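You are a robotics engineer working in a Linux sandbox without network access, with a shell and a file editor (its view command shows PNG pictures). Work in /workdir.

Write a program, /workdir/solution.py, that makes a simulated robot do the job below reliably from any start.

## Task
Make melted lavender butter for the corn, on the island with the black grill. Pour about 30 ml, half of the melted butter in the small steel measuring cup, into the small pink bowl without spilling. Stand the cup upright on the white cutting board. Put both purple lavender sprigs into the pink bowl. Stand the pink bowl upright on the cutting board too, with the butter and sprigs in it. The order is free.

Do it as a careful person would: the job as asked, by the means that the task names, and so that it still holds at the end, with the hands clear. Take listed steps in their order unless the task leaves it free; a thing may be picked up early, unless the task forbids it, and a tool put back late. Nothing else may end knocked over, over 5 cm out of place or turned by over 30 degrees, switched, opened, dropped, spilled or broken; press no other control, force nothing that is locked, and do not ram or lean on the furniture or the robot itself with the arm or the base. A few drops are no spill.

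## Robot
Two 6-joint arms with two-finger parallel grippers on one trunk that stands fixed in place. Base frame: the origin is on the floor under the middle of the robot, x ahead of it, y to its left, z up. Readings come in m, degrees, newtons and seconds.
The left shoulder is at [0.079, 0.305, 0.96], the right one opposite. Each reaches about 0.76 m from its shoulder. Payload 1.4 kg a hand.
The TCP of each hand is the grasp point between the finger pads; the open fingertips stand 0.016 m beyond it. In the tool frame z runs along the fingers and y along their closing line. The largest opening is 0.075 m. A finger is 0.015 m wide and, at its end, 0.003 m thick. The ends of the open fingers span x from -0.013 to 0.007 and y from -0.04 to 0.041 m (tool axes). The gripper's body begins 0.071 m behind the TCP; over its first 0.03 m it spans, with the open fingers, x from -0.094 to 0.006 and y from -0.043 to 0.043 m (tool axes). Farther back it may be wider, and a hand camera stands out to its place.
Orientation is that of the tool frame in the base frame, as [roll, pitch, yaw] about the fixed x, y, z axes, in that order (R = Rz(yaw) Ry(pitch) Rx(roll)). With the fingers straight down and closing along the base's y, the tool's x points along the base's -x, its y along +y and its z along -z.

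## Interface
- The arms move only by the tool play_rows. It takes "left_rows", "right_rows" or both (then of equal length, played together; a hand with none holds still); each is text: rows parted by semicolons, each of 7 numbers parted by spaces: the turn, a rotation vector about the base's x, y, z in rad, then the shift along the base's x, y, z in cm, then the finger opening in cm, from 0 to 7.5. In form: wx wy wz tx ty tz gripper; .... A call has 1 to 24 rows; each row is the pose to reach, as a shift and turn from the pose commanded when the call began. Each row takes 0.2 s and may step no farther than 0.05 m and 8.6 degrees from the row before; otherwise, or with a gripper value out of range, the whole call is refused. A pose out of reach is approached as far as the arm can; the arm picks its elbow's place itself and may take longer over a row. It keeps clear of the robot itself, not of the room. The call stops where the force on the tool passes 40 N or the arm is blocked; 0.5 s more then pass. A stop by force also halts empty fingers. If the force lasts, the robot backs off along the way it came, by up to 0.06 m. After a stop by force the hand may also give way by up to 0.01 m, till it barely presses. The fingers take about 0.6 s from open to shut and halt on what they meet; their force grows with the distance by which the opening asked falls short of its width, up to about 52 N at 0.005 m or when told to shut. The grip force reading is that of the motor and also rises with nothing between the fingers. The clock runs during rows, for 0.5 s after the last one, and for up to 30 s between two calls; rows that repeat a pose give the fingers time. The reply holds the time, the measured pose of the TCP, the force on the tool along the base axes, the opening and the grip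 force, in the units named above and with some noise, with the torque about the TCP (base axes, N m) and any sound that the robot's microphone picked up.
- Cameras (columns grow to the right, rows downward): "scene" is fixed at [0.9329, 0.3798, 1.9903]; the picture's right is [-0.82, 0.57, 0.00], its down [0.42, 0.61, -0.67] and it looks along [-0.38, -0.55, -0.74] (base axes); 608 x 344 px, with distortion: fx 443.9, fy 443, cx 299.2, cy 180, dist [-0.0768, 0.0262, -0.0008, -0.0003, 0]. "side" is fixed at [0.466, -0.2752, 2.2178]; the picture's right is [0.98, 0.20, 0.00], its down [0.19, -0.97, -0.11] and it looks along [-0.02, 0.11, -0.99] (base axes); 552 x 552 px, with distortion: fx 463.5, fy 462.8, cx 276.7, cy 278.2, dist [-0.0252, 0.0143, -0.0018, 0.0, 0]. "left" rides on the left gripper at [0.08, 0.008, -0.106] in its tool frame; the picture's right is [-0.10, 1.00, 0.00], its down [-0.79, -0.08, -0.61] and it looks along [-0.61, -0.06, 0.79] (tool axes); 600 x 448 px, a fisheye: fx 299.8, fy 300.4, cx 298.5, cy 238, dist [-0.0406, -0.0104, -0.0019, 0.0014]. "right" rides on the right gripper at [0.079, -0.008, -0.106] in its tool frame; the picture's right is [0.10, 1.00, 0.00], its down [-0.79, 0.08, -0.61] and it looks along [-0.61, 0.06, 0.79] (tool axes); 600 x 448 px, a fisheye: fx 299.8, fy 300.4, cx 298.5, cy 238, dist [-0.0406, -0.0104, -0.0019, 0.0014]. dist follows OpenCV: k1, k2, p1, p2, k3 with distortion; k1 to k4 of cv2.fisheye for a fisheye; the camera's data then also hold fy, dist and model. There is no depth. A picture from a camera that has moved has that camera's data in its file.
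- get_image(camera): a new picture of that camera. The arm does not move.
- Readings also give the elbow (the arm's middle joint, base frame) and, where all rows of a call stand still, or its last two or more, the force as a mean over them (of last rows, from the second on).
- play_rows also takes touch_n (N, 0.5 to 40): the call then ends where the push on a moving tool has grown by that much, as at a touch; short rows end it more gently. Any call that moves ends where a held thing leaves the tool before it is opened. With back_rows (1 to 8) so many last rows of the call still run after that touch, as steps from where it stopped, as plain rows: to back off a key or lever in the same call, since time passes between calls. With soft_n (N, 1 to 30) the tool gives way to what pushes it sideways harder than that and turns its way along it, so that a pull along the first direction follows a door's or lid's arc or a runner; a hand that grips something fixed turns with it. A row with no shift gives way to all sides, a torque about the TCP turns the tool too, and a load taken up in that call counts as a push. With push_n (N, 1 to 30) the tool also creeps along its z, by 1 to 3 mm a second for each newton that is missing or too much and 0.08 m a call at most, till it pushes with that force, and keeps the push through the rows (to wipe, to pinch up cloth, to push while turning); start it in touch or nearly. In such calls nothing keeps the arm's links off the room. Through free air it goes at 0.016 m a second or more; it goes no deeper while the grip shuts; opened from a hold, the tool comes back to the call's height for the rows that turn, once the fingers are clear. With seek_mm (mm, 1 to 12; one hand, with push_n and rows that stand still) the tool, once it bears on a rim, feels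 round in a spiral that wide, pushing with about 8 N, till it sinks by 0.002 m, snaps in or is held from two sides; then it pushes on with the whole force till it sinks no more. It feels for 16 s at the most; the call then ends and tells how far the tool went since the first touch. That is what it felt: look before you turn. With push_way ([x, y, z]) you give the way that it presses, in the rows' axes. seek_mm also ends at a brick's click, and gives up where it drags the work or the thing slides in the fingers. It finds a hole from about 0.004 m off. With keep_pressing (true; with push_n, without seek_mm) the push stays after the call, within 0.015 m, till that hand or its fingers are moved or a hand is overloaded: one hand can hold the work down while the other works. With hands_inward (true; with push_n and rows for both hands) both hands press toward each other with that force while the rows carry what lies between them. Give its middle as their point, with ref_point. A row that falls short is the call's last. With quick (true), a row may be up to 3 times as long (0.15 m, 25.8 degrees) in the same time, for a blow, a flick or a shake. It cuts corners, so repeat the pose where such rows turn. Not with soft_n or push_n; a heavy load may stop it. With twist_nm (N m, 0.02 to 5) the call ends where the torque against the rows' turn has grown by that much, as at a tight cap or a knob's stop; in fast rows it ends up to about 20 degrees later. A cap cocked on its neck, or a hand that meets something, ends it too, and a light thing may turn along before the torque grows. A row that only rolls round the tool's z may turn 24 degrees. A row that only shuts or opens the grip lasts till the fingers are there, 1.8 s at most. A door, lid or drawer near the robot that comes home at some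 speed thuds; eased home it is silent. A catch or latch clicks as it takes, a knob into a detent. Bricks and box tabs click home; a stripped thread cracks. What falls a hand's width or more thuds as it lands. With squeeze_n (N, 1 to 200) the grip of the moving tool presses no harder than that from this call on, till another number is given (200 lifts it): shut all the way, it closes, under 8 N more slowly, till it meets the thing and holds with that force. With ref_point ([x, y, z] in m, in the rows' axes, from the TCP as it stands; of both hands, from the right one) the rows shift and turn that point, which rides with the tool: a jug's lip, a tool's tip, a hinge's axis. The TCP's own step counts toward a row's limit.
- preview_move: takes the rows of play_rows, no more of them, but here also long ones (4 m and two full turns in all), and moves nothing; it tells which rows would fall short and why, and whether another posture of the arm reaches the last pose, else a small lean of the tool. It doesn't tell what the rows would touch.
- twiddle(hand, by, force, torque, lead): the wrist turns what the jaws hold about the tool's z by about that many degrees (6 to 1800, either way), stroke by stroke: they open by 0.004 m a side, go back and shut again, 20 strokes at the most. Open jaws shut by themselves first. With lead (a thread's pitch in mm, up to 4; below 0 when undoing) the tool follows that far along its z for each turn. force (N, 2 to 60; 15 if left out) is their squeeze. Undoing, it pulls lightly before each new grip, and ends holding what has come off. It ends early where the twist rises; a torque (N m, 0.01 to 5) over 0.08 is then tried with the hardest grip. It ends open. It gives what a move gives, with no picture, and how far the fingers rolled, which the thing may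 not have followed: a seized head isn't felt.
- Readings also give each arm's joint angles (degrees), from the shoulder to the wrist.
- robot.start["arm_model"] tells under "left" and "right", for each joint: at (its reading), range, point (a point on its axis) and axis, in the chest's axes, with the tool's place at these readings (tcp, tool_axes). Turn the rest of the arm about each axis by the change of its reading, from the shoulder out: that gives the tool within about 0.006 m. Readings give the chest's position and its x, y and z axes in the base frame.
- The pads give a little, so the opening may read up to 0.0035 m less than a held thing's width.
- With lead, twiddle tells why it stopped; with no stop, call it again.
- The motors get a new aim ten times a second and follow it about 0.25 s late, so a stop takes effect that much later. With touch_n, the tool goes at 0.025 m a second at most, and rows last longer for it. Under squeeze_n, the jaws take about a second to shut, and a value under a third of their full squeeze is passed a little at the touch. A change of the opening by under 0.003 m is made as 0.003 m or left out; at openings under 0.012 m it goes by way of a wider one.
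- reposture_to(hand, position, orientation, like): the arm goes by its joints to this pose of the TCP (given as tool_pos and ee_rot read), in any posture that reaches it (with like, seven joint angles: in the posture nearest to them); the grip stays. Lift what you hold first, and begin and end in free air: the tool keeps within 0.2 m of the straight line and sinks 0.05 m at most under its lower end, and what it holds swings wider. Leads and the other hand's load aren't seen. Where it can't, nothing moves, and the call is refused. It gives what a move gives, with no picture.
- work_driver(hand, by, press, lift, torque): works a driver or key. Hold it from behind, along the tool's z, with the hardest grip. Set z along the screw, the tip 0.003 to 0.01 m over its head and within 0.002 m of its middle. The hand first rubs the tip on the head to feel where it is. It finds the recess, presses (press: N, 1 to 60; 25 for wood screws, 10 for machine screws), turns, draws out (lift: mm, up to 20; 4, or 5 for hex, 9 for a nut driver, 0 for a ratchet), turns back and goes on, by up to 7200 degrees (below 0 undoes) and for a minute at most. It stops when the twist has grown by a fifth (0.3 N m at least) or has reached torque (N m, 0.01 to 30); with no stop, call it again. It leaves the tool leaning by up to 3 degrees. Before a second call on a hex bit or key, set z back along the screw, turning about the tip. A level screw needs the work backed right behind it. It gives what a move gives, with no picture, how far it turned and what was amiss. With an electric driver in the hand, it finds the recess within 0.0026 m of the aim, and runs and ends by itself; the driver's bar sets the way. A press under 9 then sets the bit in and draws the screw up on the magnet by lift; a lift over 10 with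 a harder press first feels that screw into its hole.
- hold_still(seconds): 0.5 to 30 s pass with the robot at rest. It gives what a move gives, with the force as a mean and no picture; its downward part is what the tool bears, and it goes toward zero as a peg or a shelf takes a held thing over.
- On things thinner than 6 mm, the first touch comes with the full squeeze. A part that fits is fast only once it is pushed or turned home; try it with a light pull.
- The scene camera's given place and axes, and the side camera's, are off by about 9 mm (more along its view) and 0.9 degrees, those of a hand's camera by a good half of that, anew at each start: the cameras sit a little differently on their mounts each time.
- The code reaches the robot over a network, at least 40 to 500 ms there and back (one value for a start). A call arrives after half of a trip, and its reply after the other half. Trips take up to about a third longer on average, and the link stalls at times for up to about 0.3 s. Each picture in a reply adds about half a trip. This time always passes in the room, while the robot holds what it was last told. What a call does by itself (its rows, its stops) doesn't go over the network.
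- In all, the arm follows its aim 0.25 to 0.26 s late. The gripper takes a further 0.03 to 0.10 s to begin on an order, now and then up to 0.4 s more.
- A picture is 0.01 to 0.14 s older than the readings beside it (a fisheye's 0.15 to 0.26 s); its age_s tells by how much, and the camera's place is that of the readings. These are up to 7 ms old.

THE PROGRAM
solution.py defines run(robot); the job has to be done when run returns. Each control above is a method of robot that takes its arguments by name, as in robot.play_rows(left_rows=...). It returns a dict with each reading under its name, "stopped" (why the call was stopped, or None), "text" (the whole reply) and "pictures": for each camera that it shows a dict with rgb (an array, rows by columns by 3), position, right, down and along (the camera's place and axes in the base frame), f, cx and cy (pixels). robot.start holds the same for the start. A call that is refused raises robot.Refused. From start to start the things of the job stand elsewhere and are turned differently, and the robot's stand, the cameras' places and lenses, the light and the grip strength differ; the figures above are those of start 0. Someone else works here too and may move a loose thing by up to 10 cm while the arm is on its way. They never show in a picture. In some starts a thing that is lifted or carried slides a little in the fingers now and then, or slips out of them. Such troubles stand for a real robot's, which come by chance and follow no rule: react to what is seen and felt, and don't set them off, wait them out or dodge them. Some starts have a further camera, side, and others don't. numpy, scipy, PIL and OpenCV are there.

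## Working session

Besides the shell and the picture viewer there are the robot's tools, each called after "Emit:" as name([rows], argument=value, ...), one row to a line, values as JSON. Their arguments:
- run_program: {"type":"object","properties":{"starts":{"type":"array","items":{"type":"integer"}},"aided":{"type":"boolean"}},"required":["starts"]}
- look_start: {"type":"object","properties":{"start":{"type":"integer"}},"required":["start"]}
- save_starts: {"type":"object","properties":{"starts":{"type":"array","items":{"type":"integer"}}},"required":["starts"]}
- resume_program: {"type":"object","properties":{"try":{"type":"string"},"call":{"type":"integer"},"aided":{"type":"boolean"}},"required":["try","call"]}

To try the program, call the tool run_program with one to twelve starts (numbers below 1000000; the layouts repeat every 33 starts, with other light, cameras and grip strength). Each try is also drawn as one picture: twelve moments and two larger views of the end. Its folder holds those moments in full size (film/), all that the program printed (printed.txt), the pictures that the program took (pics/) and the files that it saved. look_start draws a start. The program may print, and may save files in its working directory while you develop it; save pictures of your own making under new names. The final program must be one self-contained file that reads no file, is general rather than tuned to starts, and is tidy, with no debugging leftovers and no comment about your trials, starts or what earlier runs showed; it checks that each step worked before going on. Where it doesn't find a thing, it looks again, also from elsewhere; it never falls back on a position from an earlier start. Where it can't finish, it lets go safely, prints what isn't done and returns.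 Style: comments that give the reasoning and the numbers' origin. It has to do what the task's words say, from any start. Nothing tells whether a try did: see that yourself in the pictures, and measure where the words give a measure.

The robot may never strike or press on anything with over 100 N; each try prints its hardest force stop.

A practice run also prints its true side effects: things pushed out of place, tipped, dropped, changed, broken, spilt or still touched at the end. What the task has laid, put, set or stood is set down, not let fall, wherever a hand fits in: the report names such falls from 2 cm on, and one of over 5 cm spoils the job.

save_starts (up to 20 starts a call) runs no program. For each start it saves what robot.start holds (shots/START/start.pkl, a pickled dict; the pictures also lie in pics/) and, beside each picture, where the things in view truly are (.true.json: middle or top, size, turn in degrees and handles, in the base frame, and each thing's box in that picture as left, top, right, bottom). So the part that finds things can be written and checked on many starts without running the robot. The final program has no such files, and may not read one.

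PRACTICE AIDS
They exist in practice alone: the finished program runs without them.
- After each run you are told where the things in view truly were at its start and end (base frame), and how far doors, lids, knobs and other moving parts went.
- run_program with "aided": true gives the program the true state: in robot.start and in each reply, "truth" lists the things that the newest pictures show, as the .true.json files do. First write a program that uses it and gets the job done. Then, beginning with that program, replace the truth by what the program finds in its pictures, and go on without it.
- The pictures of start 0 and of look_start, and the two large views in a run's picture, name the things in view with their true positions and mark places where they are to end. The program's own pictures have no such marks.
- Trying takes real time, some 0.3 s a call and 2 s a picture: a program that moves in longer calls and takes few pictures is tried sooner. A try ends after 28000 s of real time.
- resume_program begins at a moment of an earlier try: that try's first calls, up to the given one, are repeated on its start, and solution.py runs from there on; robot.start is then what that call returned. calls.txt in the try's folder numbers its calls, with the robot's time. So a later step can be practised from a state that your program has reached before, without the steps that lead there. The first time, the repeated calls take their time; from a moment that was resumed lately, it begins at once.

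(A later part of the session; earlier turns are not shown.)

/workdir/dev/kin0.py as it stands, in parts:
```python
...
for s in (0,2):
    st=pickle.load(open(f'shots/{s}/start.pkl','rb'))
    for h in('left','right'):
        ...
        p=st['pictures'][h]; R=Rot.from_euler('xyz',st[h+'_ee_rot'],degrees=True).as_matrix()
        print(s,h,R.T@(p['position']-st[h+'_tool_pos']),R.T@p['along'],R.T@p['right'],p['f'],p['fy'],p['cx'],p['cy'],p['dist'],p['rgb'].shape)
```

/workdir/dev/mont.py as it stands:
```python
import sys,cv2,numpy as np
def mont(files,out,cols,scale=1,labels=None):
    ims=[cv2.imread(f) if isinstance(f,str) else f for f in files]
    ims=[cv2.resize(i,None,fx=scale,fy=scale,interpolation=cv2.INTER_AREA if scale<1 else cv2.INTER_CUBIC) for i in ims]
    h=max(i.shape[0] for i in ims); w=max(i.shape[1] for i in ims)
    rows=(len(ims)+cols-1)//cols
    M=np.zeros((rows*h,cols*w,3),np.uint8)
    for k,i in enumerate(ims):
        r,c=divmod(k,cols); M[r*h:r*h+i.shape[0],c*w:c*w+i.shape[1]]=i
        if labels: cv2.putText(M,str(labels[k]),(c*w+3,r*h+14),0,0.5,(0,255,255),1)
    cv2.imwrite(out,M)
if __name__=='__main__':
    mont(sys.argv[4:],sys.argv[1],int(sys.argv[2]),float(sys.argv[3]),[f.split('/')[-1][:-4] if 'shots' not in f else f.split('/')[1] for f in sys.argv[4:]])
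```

```bash
cd /workdir; cat > dev/base.py <<'E'
import numpy as np, cv2, pickle, time
from scipy.spatial.transform import Rotation as Rot
np.set_printoptions(precision=4,suppress=True,linewidth=170)
UP=np.array([0,0,1.0])
def rot(axis,deg):
    axis=np.asarray(axis,float)
    return Rot.from_rotvec(axis/np.linalg.norm(axis)*np.radians(deg)).as_matrix()
def Rx(d): return rot([1,0,0],d)
def Ry(d): return rot([0,1,0],d)
def Rz(d): return rot([0,0,1],d)
DOWN=np.diag([-1.,1,-1])
LO=np.array([-148,-88,2,-88,2,-118.]); HI=np.array([173,118,175,88,178,118.])
L1=0.264; FA=np.array([0.245,0.06]); L2=np.hypot(*FA); FA0=np.degrees(np.arctan2(FA[1],FA[0]))
def sgn(hand): return 1 if hand=='right' else -1
def fk(hand,q,full=False):
    s=sgn(hand); A=Rz(s*q[0]); o=np.array([0.06,-0.3*s,0.96])
    sh=o+A@[0.02,0,0]; el=sh+A@Ry(q[1])@[0,0,L1]; wr=el+A@Ry(q[1]+q[2]-90)@[FA[0],0,FA[1]]
    B=A@Ry(q[1]+q[2]+q[3]-180); W=wr+B@[0,0,-0.074]
    R=B@Rx(-s*(q[4]-90))@Rz(-s*q[5])@DOWN
    p=W+R@[0.044,0,0.1663]
    return (p,R,sh,el,wr,W,B) if full else (p,R)
def ik(hand,p,R):
    """vectorised; returns q (...,6), nan if out of reach"""
    s=sgn(hand); p=np.asarray(p,float)
    W=p-R@np.array([0.044,0,0.1663])-[0.06,-0.3*s,0.96]
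    az=np.arctan2(W[...,1],W[...,0]); c,n=np.cos(az)[...,None],np.sin(az)[...,None]
    M=R@DOWN
    M0=c*M[...,0,:]+n*M[...,1,:]; M1=-n*M[...,0,:]+c*M[...,1,:]; M2=M[...,2,:]
    cx=-np.arcsin(np.clip(M1[...,2],-1,1)); b=np.arctan2(M0[...,2],M2[...,2]); d=np.arctan2(M1[...,0],M1[...,1])
    r=np.hypot(W[...,0],W[...,1])-0.02+0.074*np.sin(b); z=W[...,2]+0.074*np.cos(b)
    D=np.hypot(r,z)
    with np.errstate(invalid='ignore'):
        a1=np.arccos((L1**2+D**2-L2**2)/(2*L1*D)); a2=np.arccos((L1**2+L2**2-D**2)/(2*L1*L2))
    q2=np.degrees(np.arctan2(r,z)-a1); q4=180-np.degrees(a2)+FA0
    return np.stack([s*np.degrees(az),q2,q4,np.degrees(b)+180-q2-q4,90-s*np.degrees(cx),-s*np.degrees(d)],-1)
def margin(q):
    return np.nan_to_num(np.minimum(q-LO,HI-q).min(-1),nan=-99)
def tool_R(az,tilt=0,roll=0,side=0):
    """fingers down, heading az, tilted forward by tilt, sideways by side, rolled by roll"""
    return Rz(az)@Ry(-tilt)@Rx(side)@Rz(roll)@DOWN

class Cam:
    def __init__(s,d):
        s.d=d; s.rgb=d['rgb']; s.pos=np.array(d['position'],float)
        U,_,V=np.linalg.svd(np.array([d['right'],d['down'],d['along']]).T); s.R=U@V
        s.K=np.array([[d['f'],0,d['cx']],[0,d.get('fy',d['f']),d['cy']],[0,0,1.]]); s.D=np.array(d.get('dist',[0]*5),float); s.fish=d.get('model')=='fisheye'
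    def pix(s,P):
        return s.pix_cam((np.asarray(P,float)-s.pos)@s.R)
    def pix_cam(s,c):
        x,y,z=c[...,0],c[...,1],c[...,2]
        if s.fish:
            r=np.hypot(x,y)+1e-12; t=np.arctan2(r,z); t=np.minimum(t,1.5); t2=t*t; k=s.D
            f=t*(1+t2*(k[0]+t2*(k[1]+t2*(k[2]+t2*k[3]))))/r; u,v=x*f,y*f
        else:
            z=np.maximum(z,1e-3); x,y=np.clip(x/z,-1.5,1.5),np.clip(y/z,-1.5,1.5); r2=x*x+y*y; k1,k2,p1,p2,k3=s.D
            f=1+r2*(k1+r2*(k2+r2*k3)); u=x*f+2*p1*x*y+p2*(r2+2*x*x); v=y*f+p1*(r2+2*y*y)+2*p2*x*y
        return np.stack([s.K[0,0]*u+s.K[0,2],s.K[1,1]*v+s.K[1,2]],-1)
    def ray_cam(s,uv):
        uv=np.asarray(uv,float); sh=uv.shape[:-1]; a=uv.reshape(-1,1,2)
        n=(cv2.fisheye.undistortPoints(a,s.K,s.D) if s.fish else cv2.undistortPoints(a,s.K,s.D)).reshape(-1,2)
        d=np.c_[n,np.ones(len(n))]; d/=np.linalg.norm(d,axis=1)[:,None]
        return d.reshape(*sh,3)
    def ray(s,uv): return s.ray_cam(uv)@s.R.T
    def at(s,uv,z):
        d=s.ray(uv); return s.pos+d*((z-s.pos[2])/d[...,2])[...,None]

class Arm:
    def __init__(s,robot,hand):
        s.robot=robot; s.hand=hand; s.read(robot.start); s.grip=s.width*100; s.log=[]; s.grip=7.5 if s.width>0.07 else s.grip
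    def read(s,r):
        h=s.hand; s.r=r
        s.p=np.array(r[h+'_tool_pos']); s.R=Rot.from_euler('xyz',r[h+'_ee_rot'],degrees=True).as_matrix()
        s.q=np.delete(np.array(r[h+'_joint angles']),2); s.width=r[h+'_width']; s.F=np.array(r[h+'_ft_force'])
        if r.get('truth'): s.truth=r['truth']
    def rows(s,poses,grip=None,**kw):
        """poses are absolute in reading terms, relative to the present reading"""
        if grip is not None: s.grip=grip
        p0,R0=s.p,s.R
        for i in range(0,len(poses),24):
            part=poses[i:i+24]
            txt=";".join(" ".join(f"{v:.5f}" for v in [*Rot.from_matrix(R@R0.T).as_rotvec(),*(100*(p-p0)),s.grip]) for p,R in part)
            r=s.robot.play_rows(**{s.hand+'_rows':txt},**kw); s.read(r)
            p0,R0=part[-1]
            short=[f'{k}: {v}' for k,v in r.items() if 'out of reach' in k]
            if r['stopped'] or short:
                print('STOP',r['stopped'],short); return r
        return r
    def line(s,p,R=None,step=0.02,turn=5,**kw):
        R=s.R if R is None else R; p=np.array(p,float)
        w=Rot.from_matrix(R@s.R.T).as_rotvec()
        n=int(max(1,np.ceil(np.linalg.norm(p-s.p)/step),np.ceil(np.degrees(np.linalg.norm(w))/turn)))
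        return s.rows([(s.p+(p-s.p)*k/n,Rot.from_rotvec(w*k/n).as_matrix()@s.R) for k in range(1,n+1)],**kw)
    def joints(s,p,R,step=0.035,turn=7,**kw):
        q1=ik(s.hand,p,R); assert margin(q1)>0,q1
        q0=s.q
        for n in range(1,100):
            P=[fk(s.hand,q0+(q1-q0)*k/n) for k in range(n+1)]
            if all(np.linalg.norm(a[0]-b[0])<step and np.degrees(Rot.from_matrix(a[1]@b[1].T).magnitude())<turn for a,b in zip(P,P[1:])): break
        return s.rows(P[1:],**kw)
    def snap(s,name,cams=None):
        out={'q':s.q,'p':s.p,'R':s.R,'width':s.width,'hand':s.hand,'F':s.F}
        for c in cams or [s.hand]:
            r=s.robot.get_image(camera=c); out[c]=r['pictures'][c]
            if r.get('truth'): out.setdefault('truth',[]).extend(r['truth'])
            cv2.imwrite(f'my_{name}_{c}.png',out[c]['rgb'][...,::-1])
        pickle.dump(out,open(f'my_{name}.pkl','wb'))
        return out
def thing(robot,name):
    return [t for t in robot.start['truth'] if t['name']==name]
E
cat > /tmp/t.py <<'E'
import sys; sys.path.insert(0,'dev')
from base import *
for s in range(4):
    st=pickle.load(open(f'shots/{s}/start.pkl','rb'))
    for h in('left','right'):
        q=np.delete(np.array(st[h+'_joint angles']),2); p,R=fk(h,q)
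        R2=Rot.from_euler('xyz',st[h+'_ee_rot'],degrees=True).as_matrix()
        print(p-st[h+'_tool_pos'],np.degrees(Rot.from_matrix(R@R2.T).as_rotvec()),ik(h,p,R)-q)
for h in('left','right'):
    q=np.array([20,30,80,40,60,70.]); print(ik(h,*fk(h,q)))
# reach at table height per tilt
for roll in (0,90):
  for tilt in (0,10,20,30,40,50,60,75,90):
    o=[]
    for z in (0.94,0.97,1.05,1.1,1.2):
        xs=np.arange(0.1,0.9,0.005); P=np.c_[xs+0.06,-0.3+0*xs,z+0*xs]
        R=tool_R(0,tilt,roll); P=P+R@[0.044,0,0]*np.array([0,1,0])
        ok=xs[margin(ik('right',P,np.repeat(R[None],len(xs),0)))>3]
        o.append(f"{ok.min():.2f}-{ok.max():.2f}" if len(ok) else '    -    ')
    print(roll,tilt,o)
E
python3 /tmp/t.py
```

```text
[ 0.0003 -0.0002  0.    ] [-0.0304 -0.1022 -0.1   ] [-0.  0.  0. -0.  0.  0.]
[-0.0002  0.0002  0.    ] [ 0.0398  0.0151 -0.0006] [-0.  0. -0.  0.  0. -0.]
[-0.0002 -0.0001 -0.0001] [-0.0176  0.0535  0.0009] [-0. -0.  0.  0.  0. -0.]
[-0.     -0.0002  0.    ] [ 0.0415  0.0103 -0.0009] [-0.  0.  0. -0.  0. -0.]
[-0.0002 -0.     -0.0001] [-0.0364  0.012   0.0014] [-0. -0.  0.  0.  0. -0.]
[ 0.      0.0002 -0.0004] [-0.0007  0.001  -0.    ] [ 0.  0.  0. -0.  0.  0.]
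[0.     0.0002 0.0002] [-0.0042  0.0021  0.    ] [ 0.  0. -0.  0.  0.  0.]
[ 0.0001 -0.0001 -0.0003] [ 0.0184 -0.0521 -0.0016] [-0. -0.  0. -0.  0.  0.]
[20. 30. 80. 40. 60. 70.]
[20. 30. 80. 40. 60. 70.]
0 0 ['0.10-0.42', '0.10-0.38', '    -    ', '    -    ', '    -    ']
0 10 ['0.10-0.48', '0.10-0.46', '0.19-0.33', '    -    ', '    -    ']
0 20 ['0.10-0.53', '0.10-0.51', '0.13-0.44', '0.24-0.33', '    -    ']
0 30 ['0.10-0.57', '0.10-0.56', '0.10-0.51', '0.15-0.46', '    -    ']
0 40 ['0.10-0.62', '0.10-0.61', '0.10-0.56', '0.10-0.52', '0.29-0.33']
0 50 ['0.12-0.66', '0.10-0.65', '0.10-0.61', '0.10-0.57', '0.15-0.46']
0 60 ['0.17-0.70', '0.15-0.69', '0.13-0.66', '0.13-0.63', '0.13-0.53']
0 75 ['0.30-0.75', '0.22-0.74', '0.17-0.72', '0.15-0.70', '0.15-0.63']
0 90 ['0.37-0.78', '0.35-0.77', '0.23-0.76', '0.20-0.74', '0.17-0.69']
90 0 ['0.10-0.46', '0.12-0.43', '    -    ', '    -    ', '    -    ']
90 10 ['0.10-0.53', '0.10-0.51', '0.21-0.40', '    -    ', '    -    ']
90 20 ['0.10-0.58', '0.10-0.56', '0.15-0.50', '0.23-0.42', '    -    ']
90 30 ['0.10-0.62', '0.10-0.61', '0.12-0.56', '0.16-0.52', '    -    ']
90 40 ['0.13-0.66', '0.11-0.65', '0.11-0.61', '0.12-0.58', '0.22-0.46']
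90 50 ['0.17-0.70', '0.15-0.69', '0.13-0.66', '0.13-0.63', '0.15-0.54']
90 60 ['0.21-0.73', '0.20-0.73', '0.15-0.70', '0.15-0.67', '0.15-0.60']
90 75 ['0.35-0.77', '0.32-0.76', '0.21-0.75', '0.17-0.73', '0.17-0.67']
90 90 ['0.49-0.78', '0.43-0.78', '0.30-0.77', '0.23-0.76', '0.17-0.72']
```

```bash
cd /workdir; cat > solution.py <<'E'
import sys; sys.path.insert(0,'/workdir/dev')
from base import *
def run(robot):
    a=Arm(robot,'right'); b=Arm(robot,'left')
    def go(arm,q,name,cams=None):
        p,R=fk(arm.hand,np.array(q,float)); arm.joints(p,R)
        print(name,'err',(arm.p-p)*1000,np.degrees(Rot.from_matrix(arm.R@R.T).as_rotvec()),'dq',arm.q-q,'F',arm.F)
        robot.hold_still(seconds=0.5)
        arm.snap(name,cams)
    go(a,[-30,0,80,70,90,0],'a0')
    go(a,[-25,20,50,80,90,0],'a1')
    go(a,[0,20,50,80,90,0],'a2')
    go(a,[20,20,50,80,90,0],'a3')
    go(a,[0,35,25,80,90,0],'a4')
    go(a,[-20,30,50,80,90,0],'a5')
    go(a,[-20,30,50,80,90,60],'a6')
    go(a,[-20,30,50,80,90,-60],'a7')
    go(a,[15,15,65,80,90,0],'a8')
    go(a,[20,10,60,20,90,0],'h0',['right','scene','side'])
    go(b,[20,10,60,20,90,0],'h1',['left','scene','side'])
    go(b,[10,10,50,20,30,0],'h2',['left','scene','side'])
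    go(a,[25,10,60,20,90,0],'h3',['left'])
    go(a,[25,10,60,20,90,90],'h4',['left'])
    go(a,[25,10,60,20,90,-90],'h5',['left'])
E
python3 - <<'E'
import sys; sys.path.insert(0,'/workdir/dev')
from base import *
for h,q in [('right',[-30,0,80,70,90,0]),('right',[-25,20,50,80,90,0]),('right',[0,35,25,80,90,0]),('right',[-20,30,50,80,90,0]),('right',[15,15,65,80,90,0]),('right',[25,10,60,20,90,0]),('left',[10,10,50,20,30,0]),('left',[10,10,50,20,150,0])]:
    p,R=fk(h,np.array(q,float)); print(p,R[:,2],p+R@[0.08,0,-.106])
E
```

```text
[ 0.3483 -0.4665  1.0955] [ 0.433 -0.25  -0.866] [ 0.2424 -0.4053  1.1473]
[ 0.4244 -0.4699  1.1181] [ 0.4532 -0.2113 -0.866 ] [ 0.3135 -0.4182  1.1699]
[ 0.5344 -0.3     1.1384] [ 0.6428  0.     -0.766 ] [ 0.4049 -0.3     1.1681]
[ 0.4581 -0.4449  1.0494] [ 0.3214 -0.117  -0.9397] [ 0.3534 -0.4068  1.1217]
[ 0.4078 -0.2068  1.0758] [ 0.3304  0.0885 -0.9397] [ 0.3001 -0.2357  1.148 ]
[ 0.5275 -0.082   1.3162] [ 0.9063  0.4226 -0.    ] [ 0.4314 -0.1268  1.2362]
[0.4392 0.0869 1.3784] [ 0.3345 -0.9384  0.0868] [0.4174 0.184  1.2904]
[0.4892 0.3706 1.3784] [0.6353 0.7674 0.0868] [0.4355 0.2868 1.2904]
```

Emit:
run_program(starts=[0], aided=true)

```text
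start 0: the program ran to its end; ended at 60 s after 52 calls; force stops 0; side effects: none; picture: runs/005_start0/film.png
truly, at the start (base frame, m): measuring cup middle [0.478, -0.483, 0.946], turned -86.0 degrees; small bowl middle [0.484, -0.192, 0.957], turned 90.0 degrees; cutting board top [0.716, -0.402, 0.924], turned 90.0 degrees; lavender sprig middle [0.32, -0.194, 0.924], turned 44.0 degrees; pink bowl top [0.484, -0.192, 0.927], turned 90.0 degrees; lavender sprig middle [0.38, -0.239, 0.924], turned -85.0 degrees; teaspoon middle [0.325, -0.333, 0.928], turned -83.0 degrees; electric grill cord middle [0.449, 0.534, 0.93]; corn cob middle [0.428, 0.098, 1.077], turned -90.0 degrees; jar cap middle [0.525, -0.609, 1.032], turned 117.0 degrees; lavender jar middle [0.525, -0.609, 0.976], turned 117.0 degrees; dish towel middle [0.449, -0.704, 0.938], its own corners [[0.524, -0.667, 0.934], [0.523, -0.738, 0.927], [0.542, -0.737, 0.939], [0.554, -0.69, 0.926]], 20% lying open; corn cob middle [0.504, 0.126, 1.076], turned 90.0 degrees; chicken thigh middle [0.603, 0.218, 1.066]; grill plate middle [0.542, 0.128, 1.048], turned 90.0 degrees; electric grill plug middle [0.4, 0.733, 1.015], turned 0.0 degrees
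truly, at the end (base frame, m): measuring cup middle [0.478, -0.483, 0.946], turned -86.0 degrees; small bowl middle [0.484, -0.192, 0.957], turned 90.0 degrees; cutting board top [0.716, -0.402, 0.924], turned 90.0 degrees; lavender sprig middle [0.32, -0.194, 0.924], turned 44.0 degrees; pink bowl top [0.484, -0.192, 0.927], turned 90.0 degrees; lavender sprig middle [0.38, -0.239, 0.924], turned -85.0 degrees; corn cob middle [0.428, 0.098, 1.077], turned -90.0 degrees; corn cob middle [0.504, 0.126, 1.076], turned 90.0 degrees; chicken drumstick middle [0.579, 0.046, 1.066]; grill plate middle [0.542, 0.128, 1.048], turned 90.0 degrees; chicken thigh middle [0.652, 0.04, 1.065]; chicken thigh middle [0.603, 0.218, 1.066]; chicken drumstick middle [0.66, 0.152, 1.066]; electric grill middle [0.542, 0.128, 0.98], turned 90.0 degrees
truly, parts that move: grill dial turns from 0 (shut) to 230 (open) degrees: 0 at the start, 0 to 0 on the way, 0 at the end
a0 err [-0.6032 -0.2481 -5.9264] [0.4481 1.1267 0.0018] dq [ 0.   0.5  0.5  0.1  0.1 -0.1] F [-3.5  1.5 -6. ]
a1 err [ 1.8265 -0.8898  9.0506] [-0.6022 -1.4848 -0.2488] dq [ 0.   0.  -1.9  0.2  0.1  0.2] F [-5.3  1.9 -5.4]
a2 err [-1.0417 -0.8    -6.6494] [ 0.1758  0.9997 -0.1015] dq [-0.2 -0.1  1.6 -0.5 -0.2  0. ] F [-4.4 -0.7 -4.7]
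a3 err [1.5044 5.2936 4.2506] [ 0.3115 -0.8444  0.5   ] dq [ 0.7  0.6 -1.7  0.2  0.   0.1] F [-7.8 -3.2 -8.5]
a4 err [-2.1563 -3.6     1.6455] [ 0.0002  0.1    -0.2   ] dq [-0.5  0.3 -1.1  0.9 -0.2 -0.2] F [-6.7  0.3 -5.9]
a5 err [ 4.1523  2.9139 -7.606 ] [0.3609 0.7202 0.2335] dq [ 0.5  1.   0.1 -0.4  0.1  0.3] F [-1.9  0.9 -1.8]
a6 err [-1.1069 -1.1225 -1.3304] [-0.2398  0.5566  0.2162] dq [-0.1  0.3 -0.4  0.5  0.3 -0.4] F [-6.   2.  -5.1]
a7 err [-3.2415 -1.1083  6.1696] [ 0.5916 -0.0842 -0.4496] dq [-0.5  0.4 -2.3  2.  -0.6  0.2] F [-4.7  2.3 -3.8]
a8 err [ 1.0395 -1.1822 -4.3797] [0.0118 0.3142 0.534 ] dq [-0.3  0.   1.1 -0.8 -0.4 -0.8] F [ 1.3 -0.1  0.1]
h0 err [ 4.1628  0.6701 -3.4657] [ 0.1054  0.9944 -0.3   ] dq [ 0.   1.3 -1.6  1.3  0.4  0.4] F [-3.3 -2.4 -6.6]
h1 err [-2.6372  2.2299 -2.0657] [0.1714 0.2462 0.1   ] dq [-0.1 -0.8  1.2  0.  -0.1 -0.1] F [-2.7  1.2 -2.6]
h2 err [ 3.2217 -3.7989 -1.308 ] [-0.296   0.3625  0.2691] dq [ 0.6  0.4  0.1 -0.5  0.9  0.4] F [ 1.2 -0.3  1.6]
h3 err [-0.0158 -1.1062  5.9343] [ 0.5637 -0.5677 -0.2   ] dq [-0.1  0.2 -1.   0.   0.   0.3] F [6.5 2.3 6.8]
h4 err [-2.6206  1.7163 -1.2657] [-0.7613 -0.02   -0.6018] dq [ 0.7 -0.5  0.5  0.2  1.3 -0.7] F [-5.  -2.  -5.7]
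h5 err [-3.211  -0.7287  4.0343] [0.4218 0.7497 0.2031] dq [ 0.   0.3 -2.1  2.3 -0.1  0.7] F [-5.5 -2.  -6.6]
```

```bash
cd /workdir; python3 dev/mont.py /tmp/a.png 3 1 runs/005_start0/my_a?_right.png;  python3 dev/mont.py /tmp/b.png 3 1 runs/005_start0/my_h{2,3,4,5}_left.png runs/005_start0/my_h1_s*.png
```

```text
(no output)
```

View /tmp/a.png

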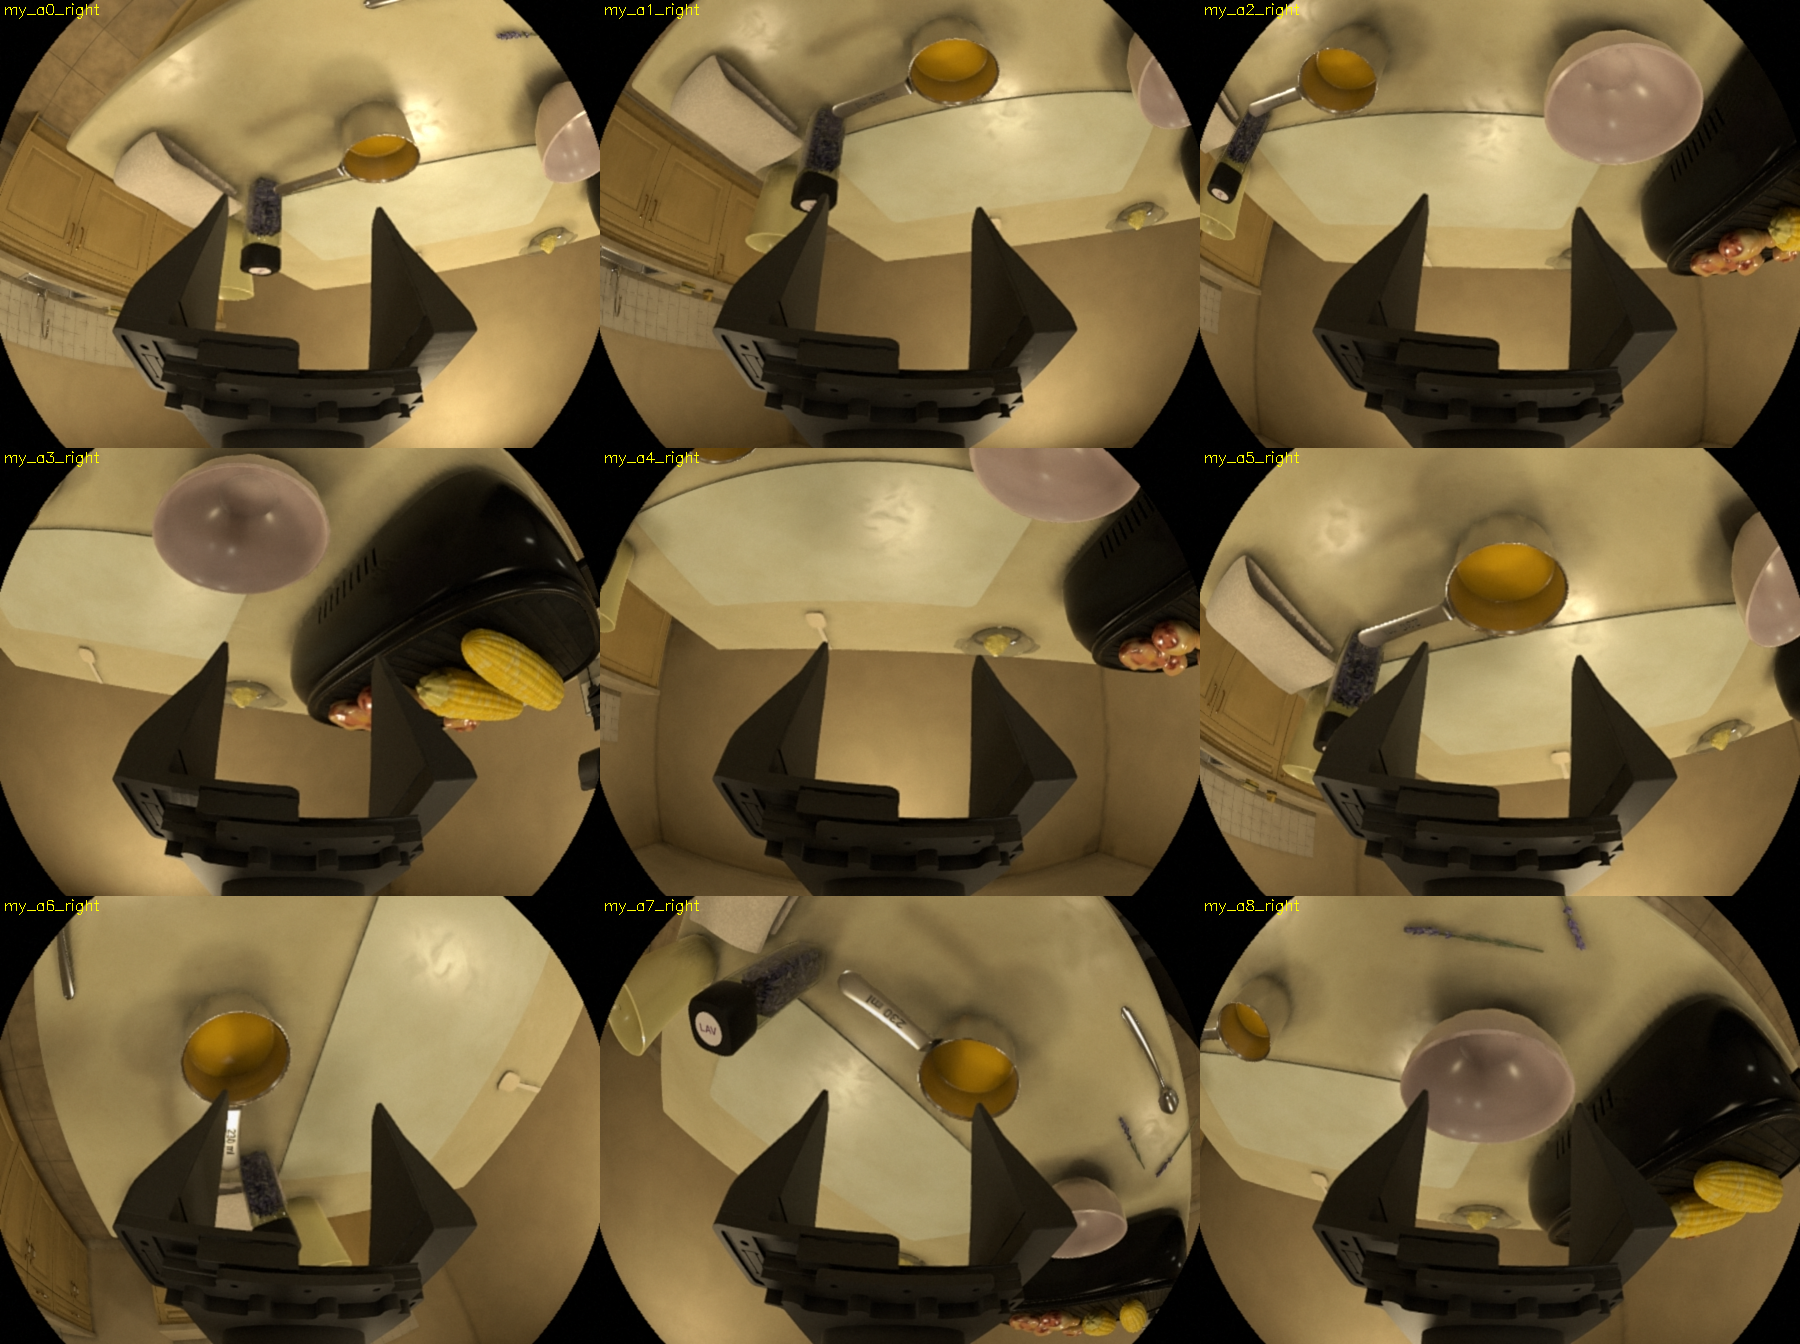

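View /tmp/b.png

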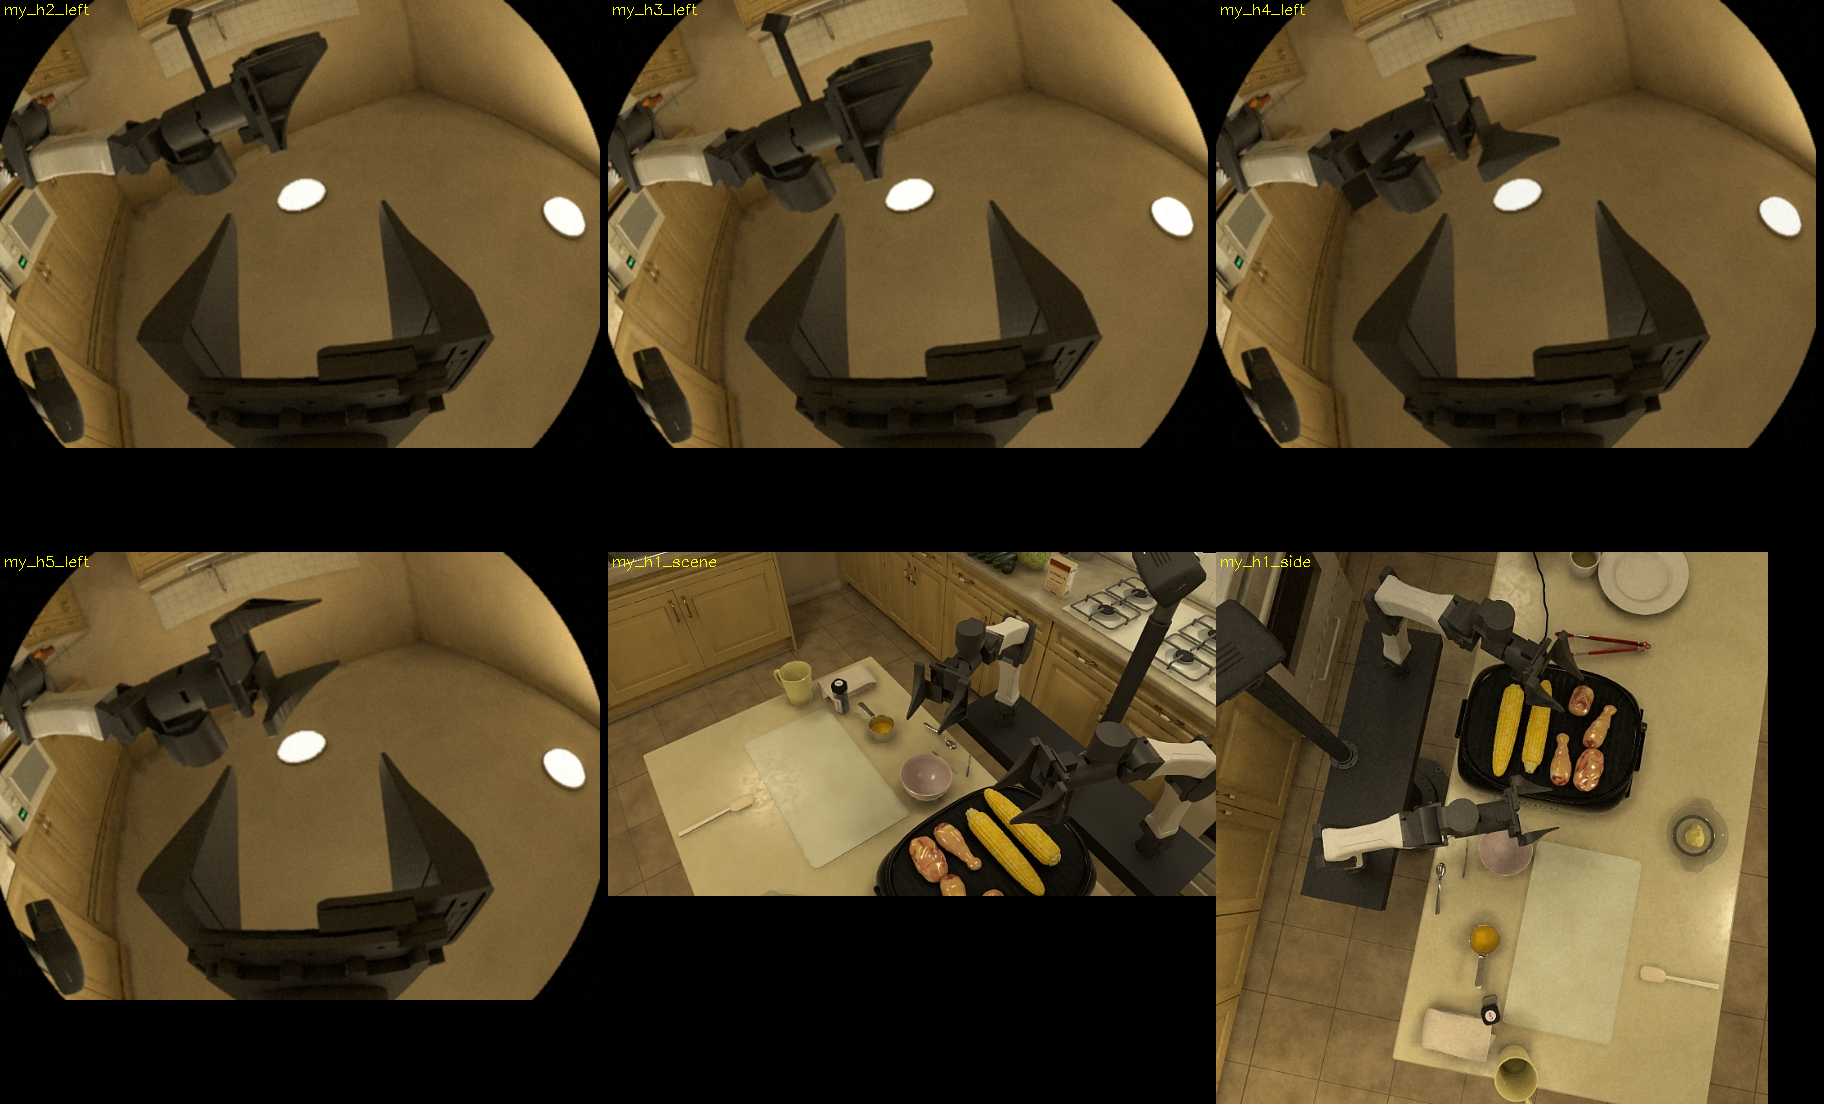

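```bash
cd /workdir; cat > /tmp/t.py <<'E'
import sys; sys.path.insert(0,'dev')
from base import *
from mont import mont
def circ(c,r,n=60):
    a=np.linspace(0,2*np.pi,n); return np.c_[c[0]+r*np.cos(a),c[1]+r*np.sin(a),c[2]+0*a]
def draw(im,cam,P,s,col=(0,255,0)):
    u=(cam.pix(P)+0.5)*s-0.5
    cv2.polylines(im,[np.int32(u*16)],False,col,1,cv2.LINE_AA,4)
out=[]
for n in ['a2','a5','a7','a8']:
    d=pickle.load(open(f'runs/005_start0/my_{n}.pkl','rb')); cam=Cam(d['right']); s=1.6
    im=cv2.resize(cam.rgb[:300,:,::-1],None,fx=s,fy=s,interpolation=cv2.INTER_CUBIC)
    y=np.radians(-86); c=np.array([0.478,-0.483,0.972])-0.0435*np.array([np.cos(y),np.sin(y),0])
    draw(im,cam,circ(c,0.039),s); draw(im,cam,circ([0.484,-0.192,0.994],0.0715),s)
    B=np.array([[0.586,-0.632],[0.846,-0.632],[0.846,-0.172],[0.586,-0.172],[0.586,-0.632]])
    P=np.concatenate([np.linspace(a,b,20) for a,b in zip(B,B[1:])]); draw(im,cam,np.c_[P,0.924+0*P[:,0]],s)
    for yy in(-0.0375,0.0375):
        draw(im,cam,d['p']+np.array([[0.007,yy,-0.05],[0.007,yy,0.016],[-0.008,yy,0.016],[-0.094,yy,-0.071]])@d['R'].T,s,(0,0,255))
    out.append(im)
mont(out,'/tmp/a.png',2)
E
python3 /tmp/t.py
```

```text
(no output)
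```

View /tmp/a.png

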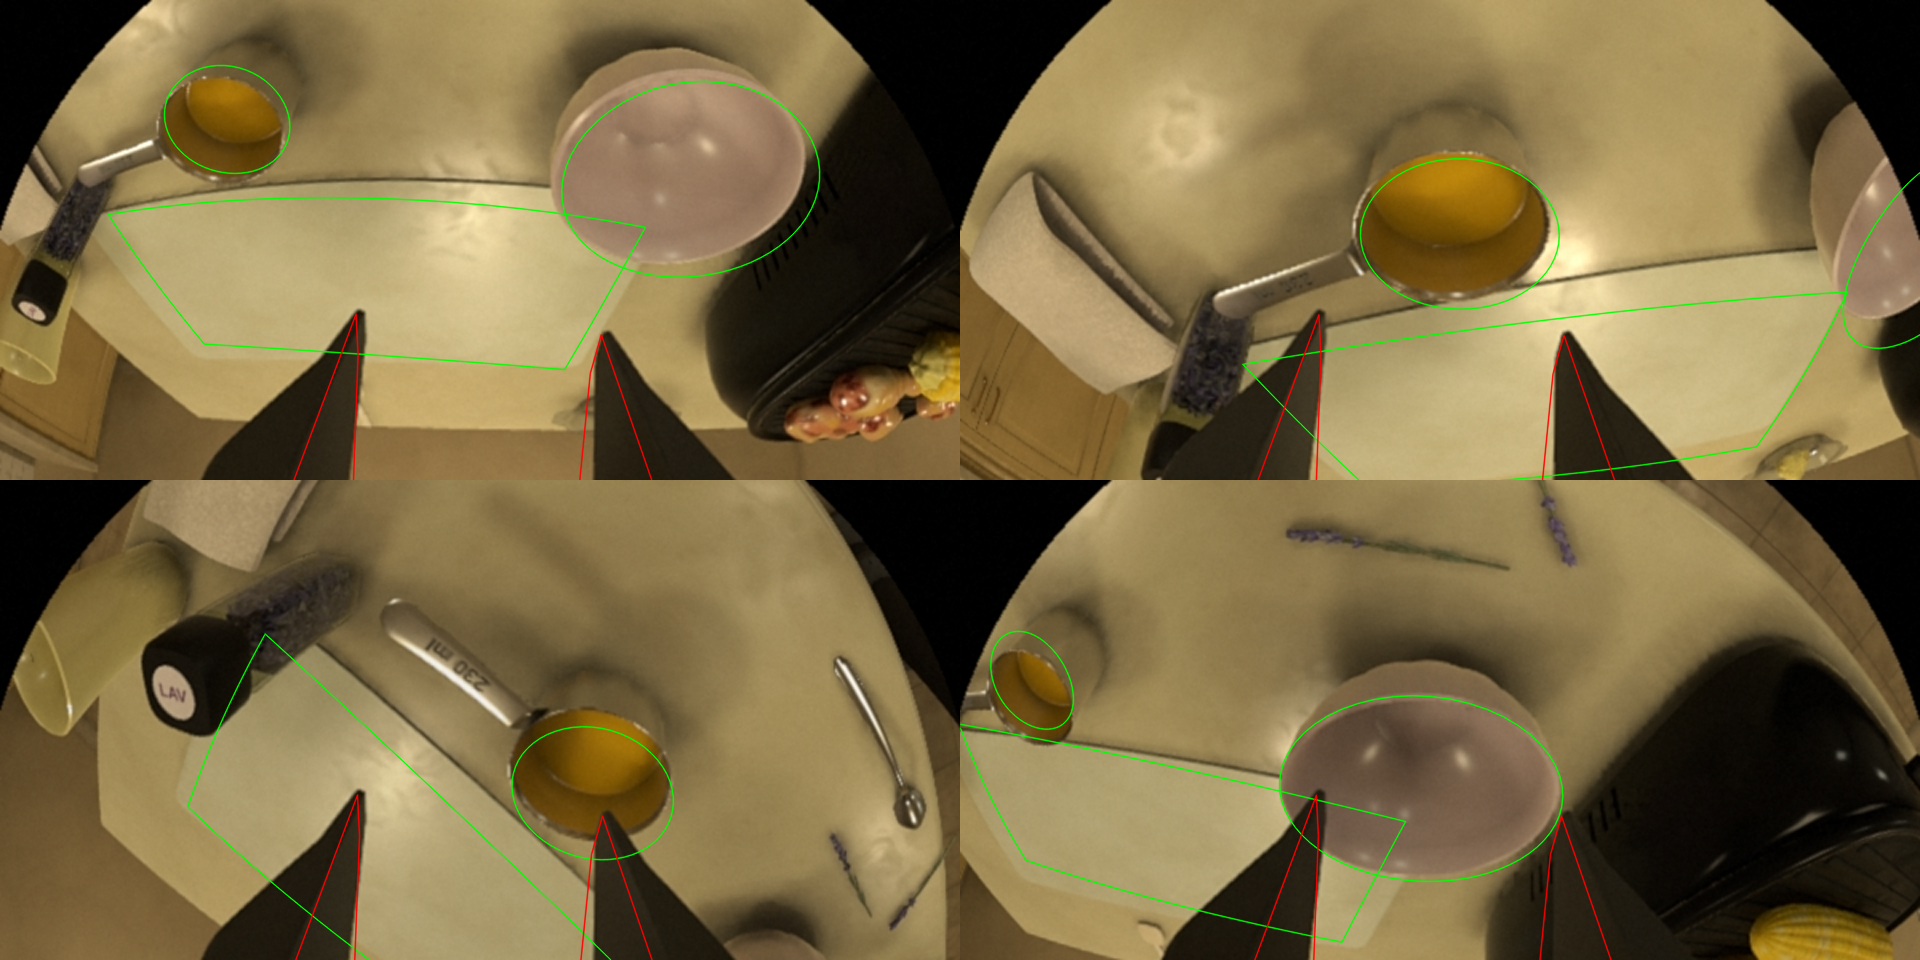

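```bash
cd /workdir; cat > /tmp/t.py <<'E'
import sys; sys.path.insert(0,'dev')
from base import *
from mont import mont
out=[]
for n,q,ax,off in [('h3',[25-.1,10.2,59,20,90,0.3],0,0.0375),('h4',[25.7,9.5,60.5,20.2,91.3,89.3],1,0.0),('h5',[25,10.3,57.9,22.3,89.9,-89.3],1,0)]:
    d=pickle.load(open(f'runs/005_start0/my_{n}.pkl','rb')); cam=Cam(d['right' if 'right' in d else 'left'])
    q=d['q']; p,R=fk('right',q)
    print(n,'cam in tool',R.T@(cam.pos-p))
    s=2500
    zz,aa=np.meshgrid(np.arange(-0.33,0.06,1/s),np.arange(-0.14,0.12,1/s))
    P=np.zeros(zz.shape+(3,)); P[...,2]=zz; P[...,ax]=aa; P[...,1-ax]=(-0.02 if ax==1 else 0.0)
    u=cam.pix(p+P@R.T).astype(np.float32)
    im=cv2.remap(cam.rgb[...,::-1],u[...,0],u[...,1],cv2.INTER_CUBIC)
    im=np.uint8(255*np.clip(im/140.,0,1)**0.8)
    for v in np.arange(-0.32,0.06,0.02):
        x=int((v+0.33)*s); cv2.line(im,(x,0),(x,im.shape[0]),(255,150,0) if abs(v)>1e-6 else (0,0,255),1); cv2.putText(im,f'{v*100:.0f}',(x,12),0,0.4,(0,0,255))
    for v in np.arange(-0.14,0.12,0.02):
        y=int((v+0.14)*s); cv2.line(im,(0,y),(im.shape[1],y),(255,150,0) if abs(v)>1e-6 else (0,0,255),1); cv2.putText(im,f'{v*100:.0f}',(0,y),0,0.4,(0,0,255))
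    out.append(im)
mont(out[:2],'/tmp/a.png',2)
E
python3 /tmp/t.py
```

```text
h3 cam in tool [0.0335 0.2833 0.0202]
h4 cam in tool [ 0.2374 -0.0656  0.0201]
h5 cam in tool [-0.3257  0.0767  0.0249]
```

View /tmp/a.png

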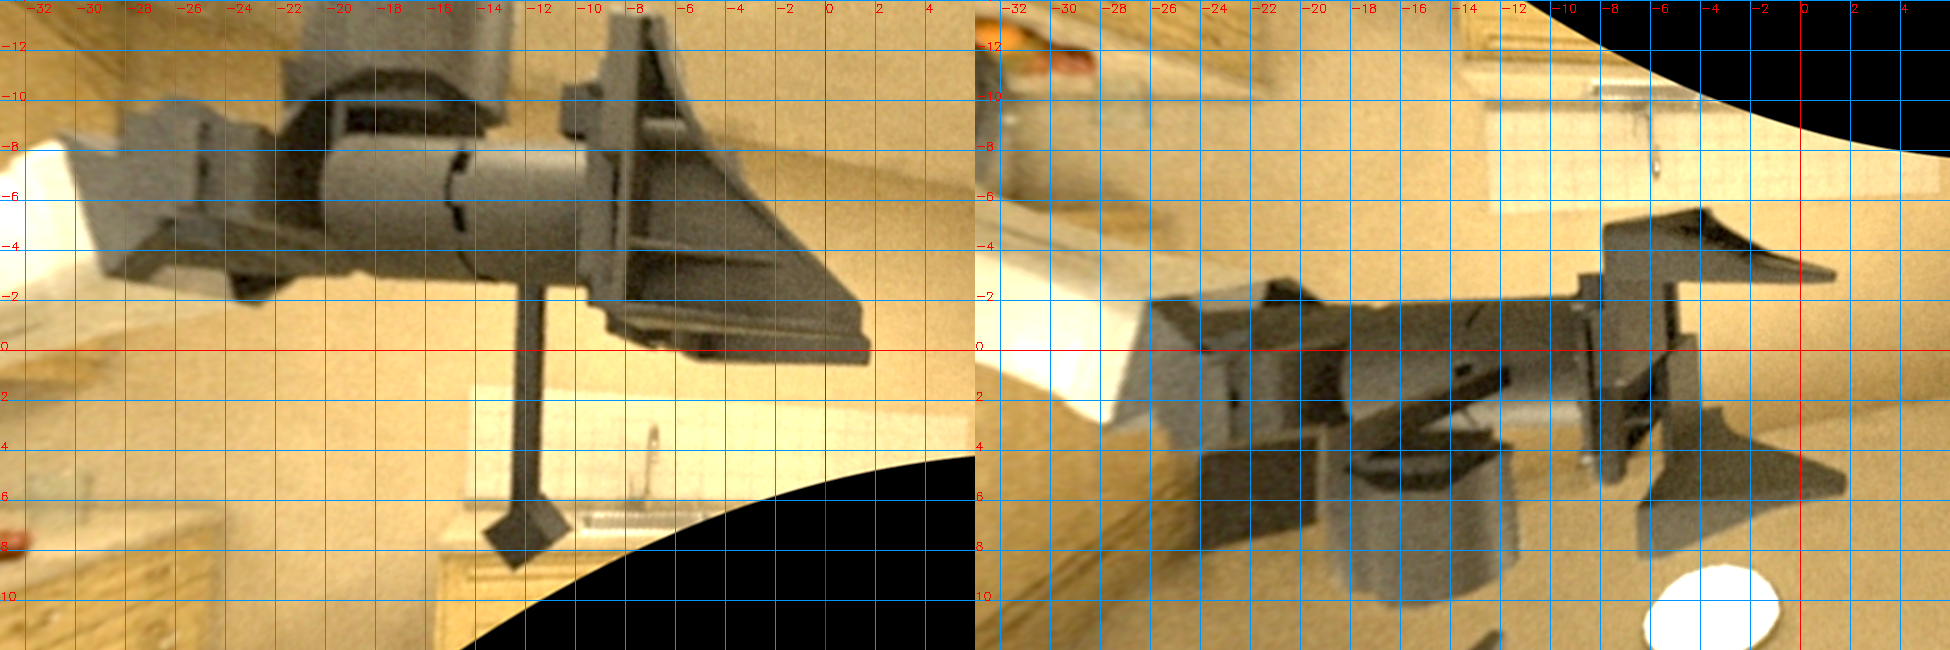

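```bash
cd /workdir; python3 - <<'E'
import json,glob
seen={}
for f in sorted(glob.glob('shots/*/pics/*.true.json')):
    for t in json.load(open(f))['things']:
        if t['name'] not in seen: seen[t['name']]=(f.split('/')[1],t)
for k,(s,t) in seen.items(): print(s,{a:b for a,b in t.items() if a not in('box','corners','own_corners')})
E
cat > /tmp/t.py <<'E'
import sys; sys.path.insert(0,'dev')
from base import *
from mont import mont
import json
out=[]
for s,c,z in [(5,'side',0.92),(5,'side',1.05),(12,'scene',0.92),(8,'scene',0.92)]:
    st=pickle.load(open(f'shots/{s}/start.pkl','rb')); cam=Cam(st['pictures'][c])
    b=[t for t in json.load(open(f'shots/{s}/pics/000_{c}.true.json'))['things'] if t['name']=='cutting board'][0]['top']
    S=800
    yy,xx=np.meshgrid(np.arange(0.8,-0.4,-1/S),np.arange(0.2,-0.5,-1/S))
    u=cam.pix(np.stack([xx+b[0],yy+b[1],z+0*xx],-1)).astype(np.float32)
    im=cv2.remap(cam.rgb[...,::-1],u[...,0],u[...,1],cv2.INTER_CUBIC); im=np.uint8(255*(im/255.)**0.7)
    for v in np.arange(-0.4,0.8,0.1):
        x=int((0.8-v)*S); cv2.line(im,(x,0),(x,im.shape[0]),(255,150,0),1); cv2.putText(im,f'{v:.1f}',(x,12),0,0.4,(0,0,255))
    for v in np.arange(-0.5,0.2,0.1):
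        y=int((0.2-v)*S); cv2.line(im,(0,y),(im.shape[1],y),(255,150,0),1); cv2.putText(im,f'{v:.1f}',(0,y),0,0.4,(0,0,255))
    print(cam.pos-[b[0],b[1],0]); out.append(im)
mont(out,'/tmp/a.png',2)
E
python3 /tmp/t.py
```

```text
0 {'name': 'measuring cup', 'centre': [0.478, -0.483, 0.946], 'size': [0.165, 0.078, 0.052], 'yaw': -86.0, 'tilt': 0, 'foot_top_z': [0.92, 0.972], 'handles': [[0.481, -0.532, 0.97]]}
0 {'name': 'small bowl', 'centre': [0.484, -0.192, 0.957], 'size': [0.145, 0.141, 0.074], 'yaw': 90.0, 'tilt': 0, 'foot_top_z': [0.92, 0.994]}
0 {'name': 'cutting board', 'top': [0.716, -0.402, 0.924], 'size': [0.46, 0.26], 'yaw': 90.0}
0 {'name': 'lavender sprig', 'centre': [0.32, -0.194, 0.924], 'size': [0.114, 0.008, 0.009], 'yaw': 44.0, 'tilt': 0, 'foot_top_z': [0.92, 0.929]}
0 {'name': 'pink bowl', 'top': [0.484, -0.192, 0.927], 'size': [0.051, 0.051], 'yaw': 90.0}
0 {'name': 'teaspoon', 'centre': [0.325, -0.333, 0.928], 'size': [0.147, 0.028, 0.016], 'yaw': -83.0, 'tilt': 1, 'foot_top_z': [0.919, 0.936]}
0 {'name': 'electric grill cord', 'centre': [0.449, 0.534, 0.93], 'top_z': 0.985}
0 {'name': 'corn cob', 'centre': [0.428, 0.098, 1.077], 'size': [0.242, 0.056, 0.056], 'yaw': -90.0, 'tilt': 2, 'foot_top_z': [1.045, 1.108]}
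0 {'name': 'jar cap', 'centre': [0.525, -0.609, 1.032], 'size': [0.046, 0.044, 0.027], 'yaw': 117.0, 'tilt': 0, 'foot_top_z': [1.018, 1.045]}
0 {'name': 'lavender jar', 'centre': [0.525, -0.609, 0.976], 'size': [0.041, 0.041, 0.112], 'yaw': 117.0, 'tilt': 0, 'foot_top_z': [0.92, 1.032]}
0 {'name': 'dish towel', 'centre': [0.449, -0.704, 0.938], 'top_z': 0.96, 'lies_open': 0.2}
0 {'name': 'chicken thigh', 'centre': [0.603, 0.218, 1.066], 'top_z': 1.086}
0 {'name': 'grill plate', 'centre': [0.542, 0.128, 1.048], 'size': [0.36, 0.462, 0.016], 'yaw': 90.0, 'tilt': 0, 'foot_top_z': [1.04, 1.056]}
0 {'name': 'electric grill plug', 'centre': [0.4, 0.733, 1.015], 'size': [0.036, 0.04, 0.043], 'yaw': 0.0, 'tilt': 90, 'foot_top_z': [0.995, 1.035]}
12 {'name': 'tongs', 'centre': [0.647, 0.335, 0.935], 'size': [0.269, 0.045, 0.03], 'yaw': -170.0, 'tilt': 0, 'foot_top_z': [0.92, 0.95], 'handles': [[0.675, 0.354, 0.935]]}
12 {'name': 'electric grill', 'centre': [0.542, 0.028, 0.98], 'size': [0.372, 0.5, 0.12], 'yaw': 90.0, 'tilt': 0, 'foot_top_z': [0.92, 1.04]}
16 {'name': 'oil ramekin', 'centre': [0.55, 0.5, 0.943], 'size': [0.09, 0.088, 0.046], 'yaw': 90.0, 'tilt': 0, 'foot_top_z': [0.92, 0.966]}
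26 {'name': 'chicken drumstick', 'centre': [0.629, 0.296, 1.066], 'top_z': 1.088}
32 {'name': 'large mug', 'centre': [0.626, 0.04, 0.982], 'size': [0.145, 0.104, 0.124], 'yaw': -54.0, 'tilt': 0, 'foot_top_z': [0.92, 1.044]}
[-0.266  -0.1524  2.1375]
[-0.266  -0.1524  2.1375]
[-0.2178 -0.4822  1.929 ]
[-0.0313 -0.442   1.9298]
```

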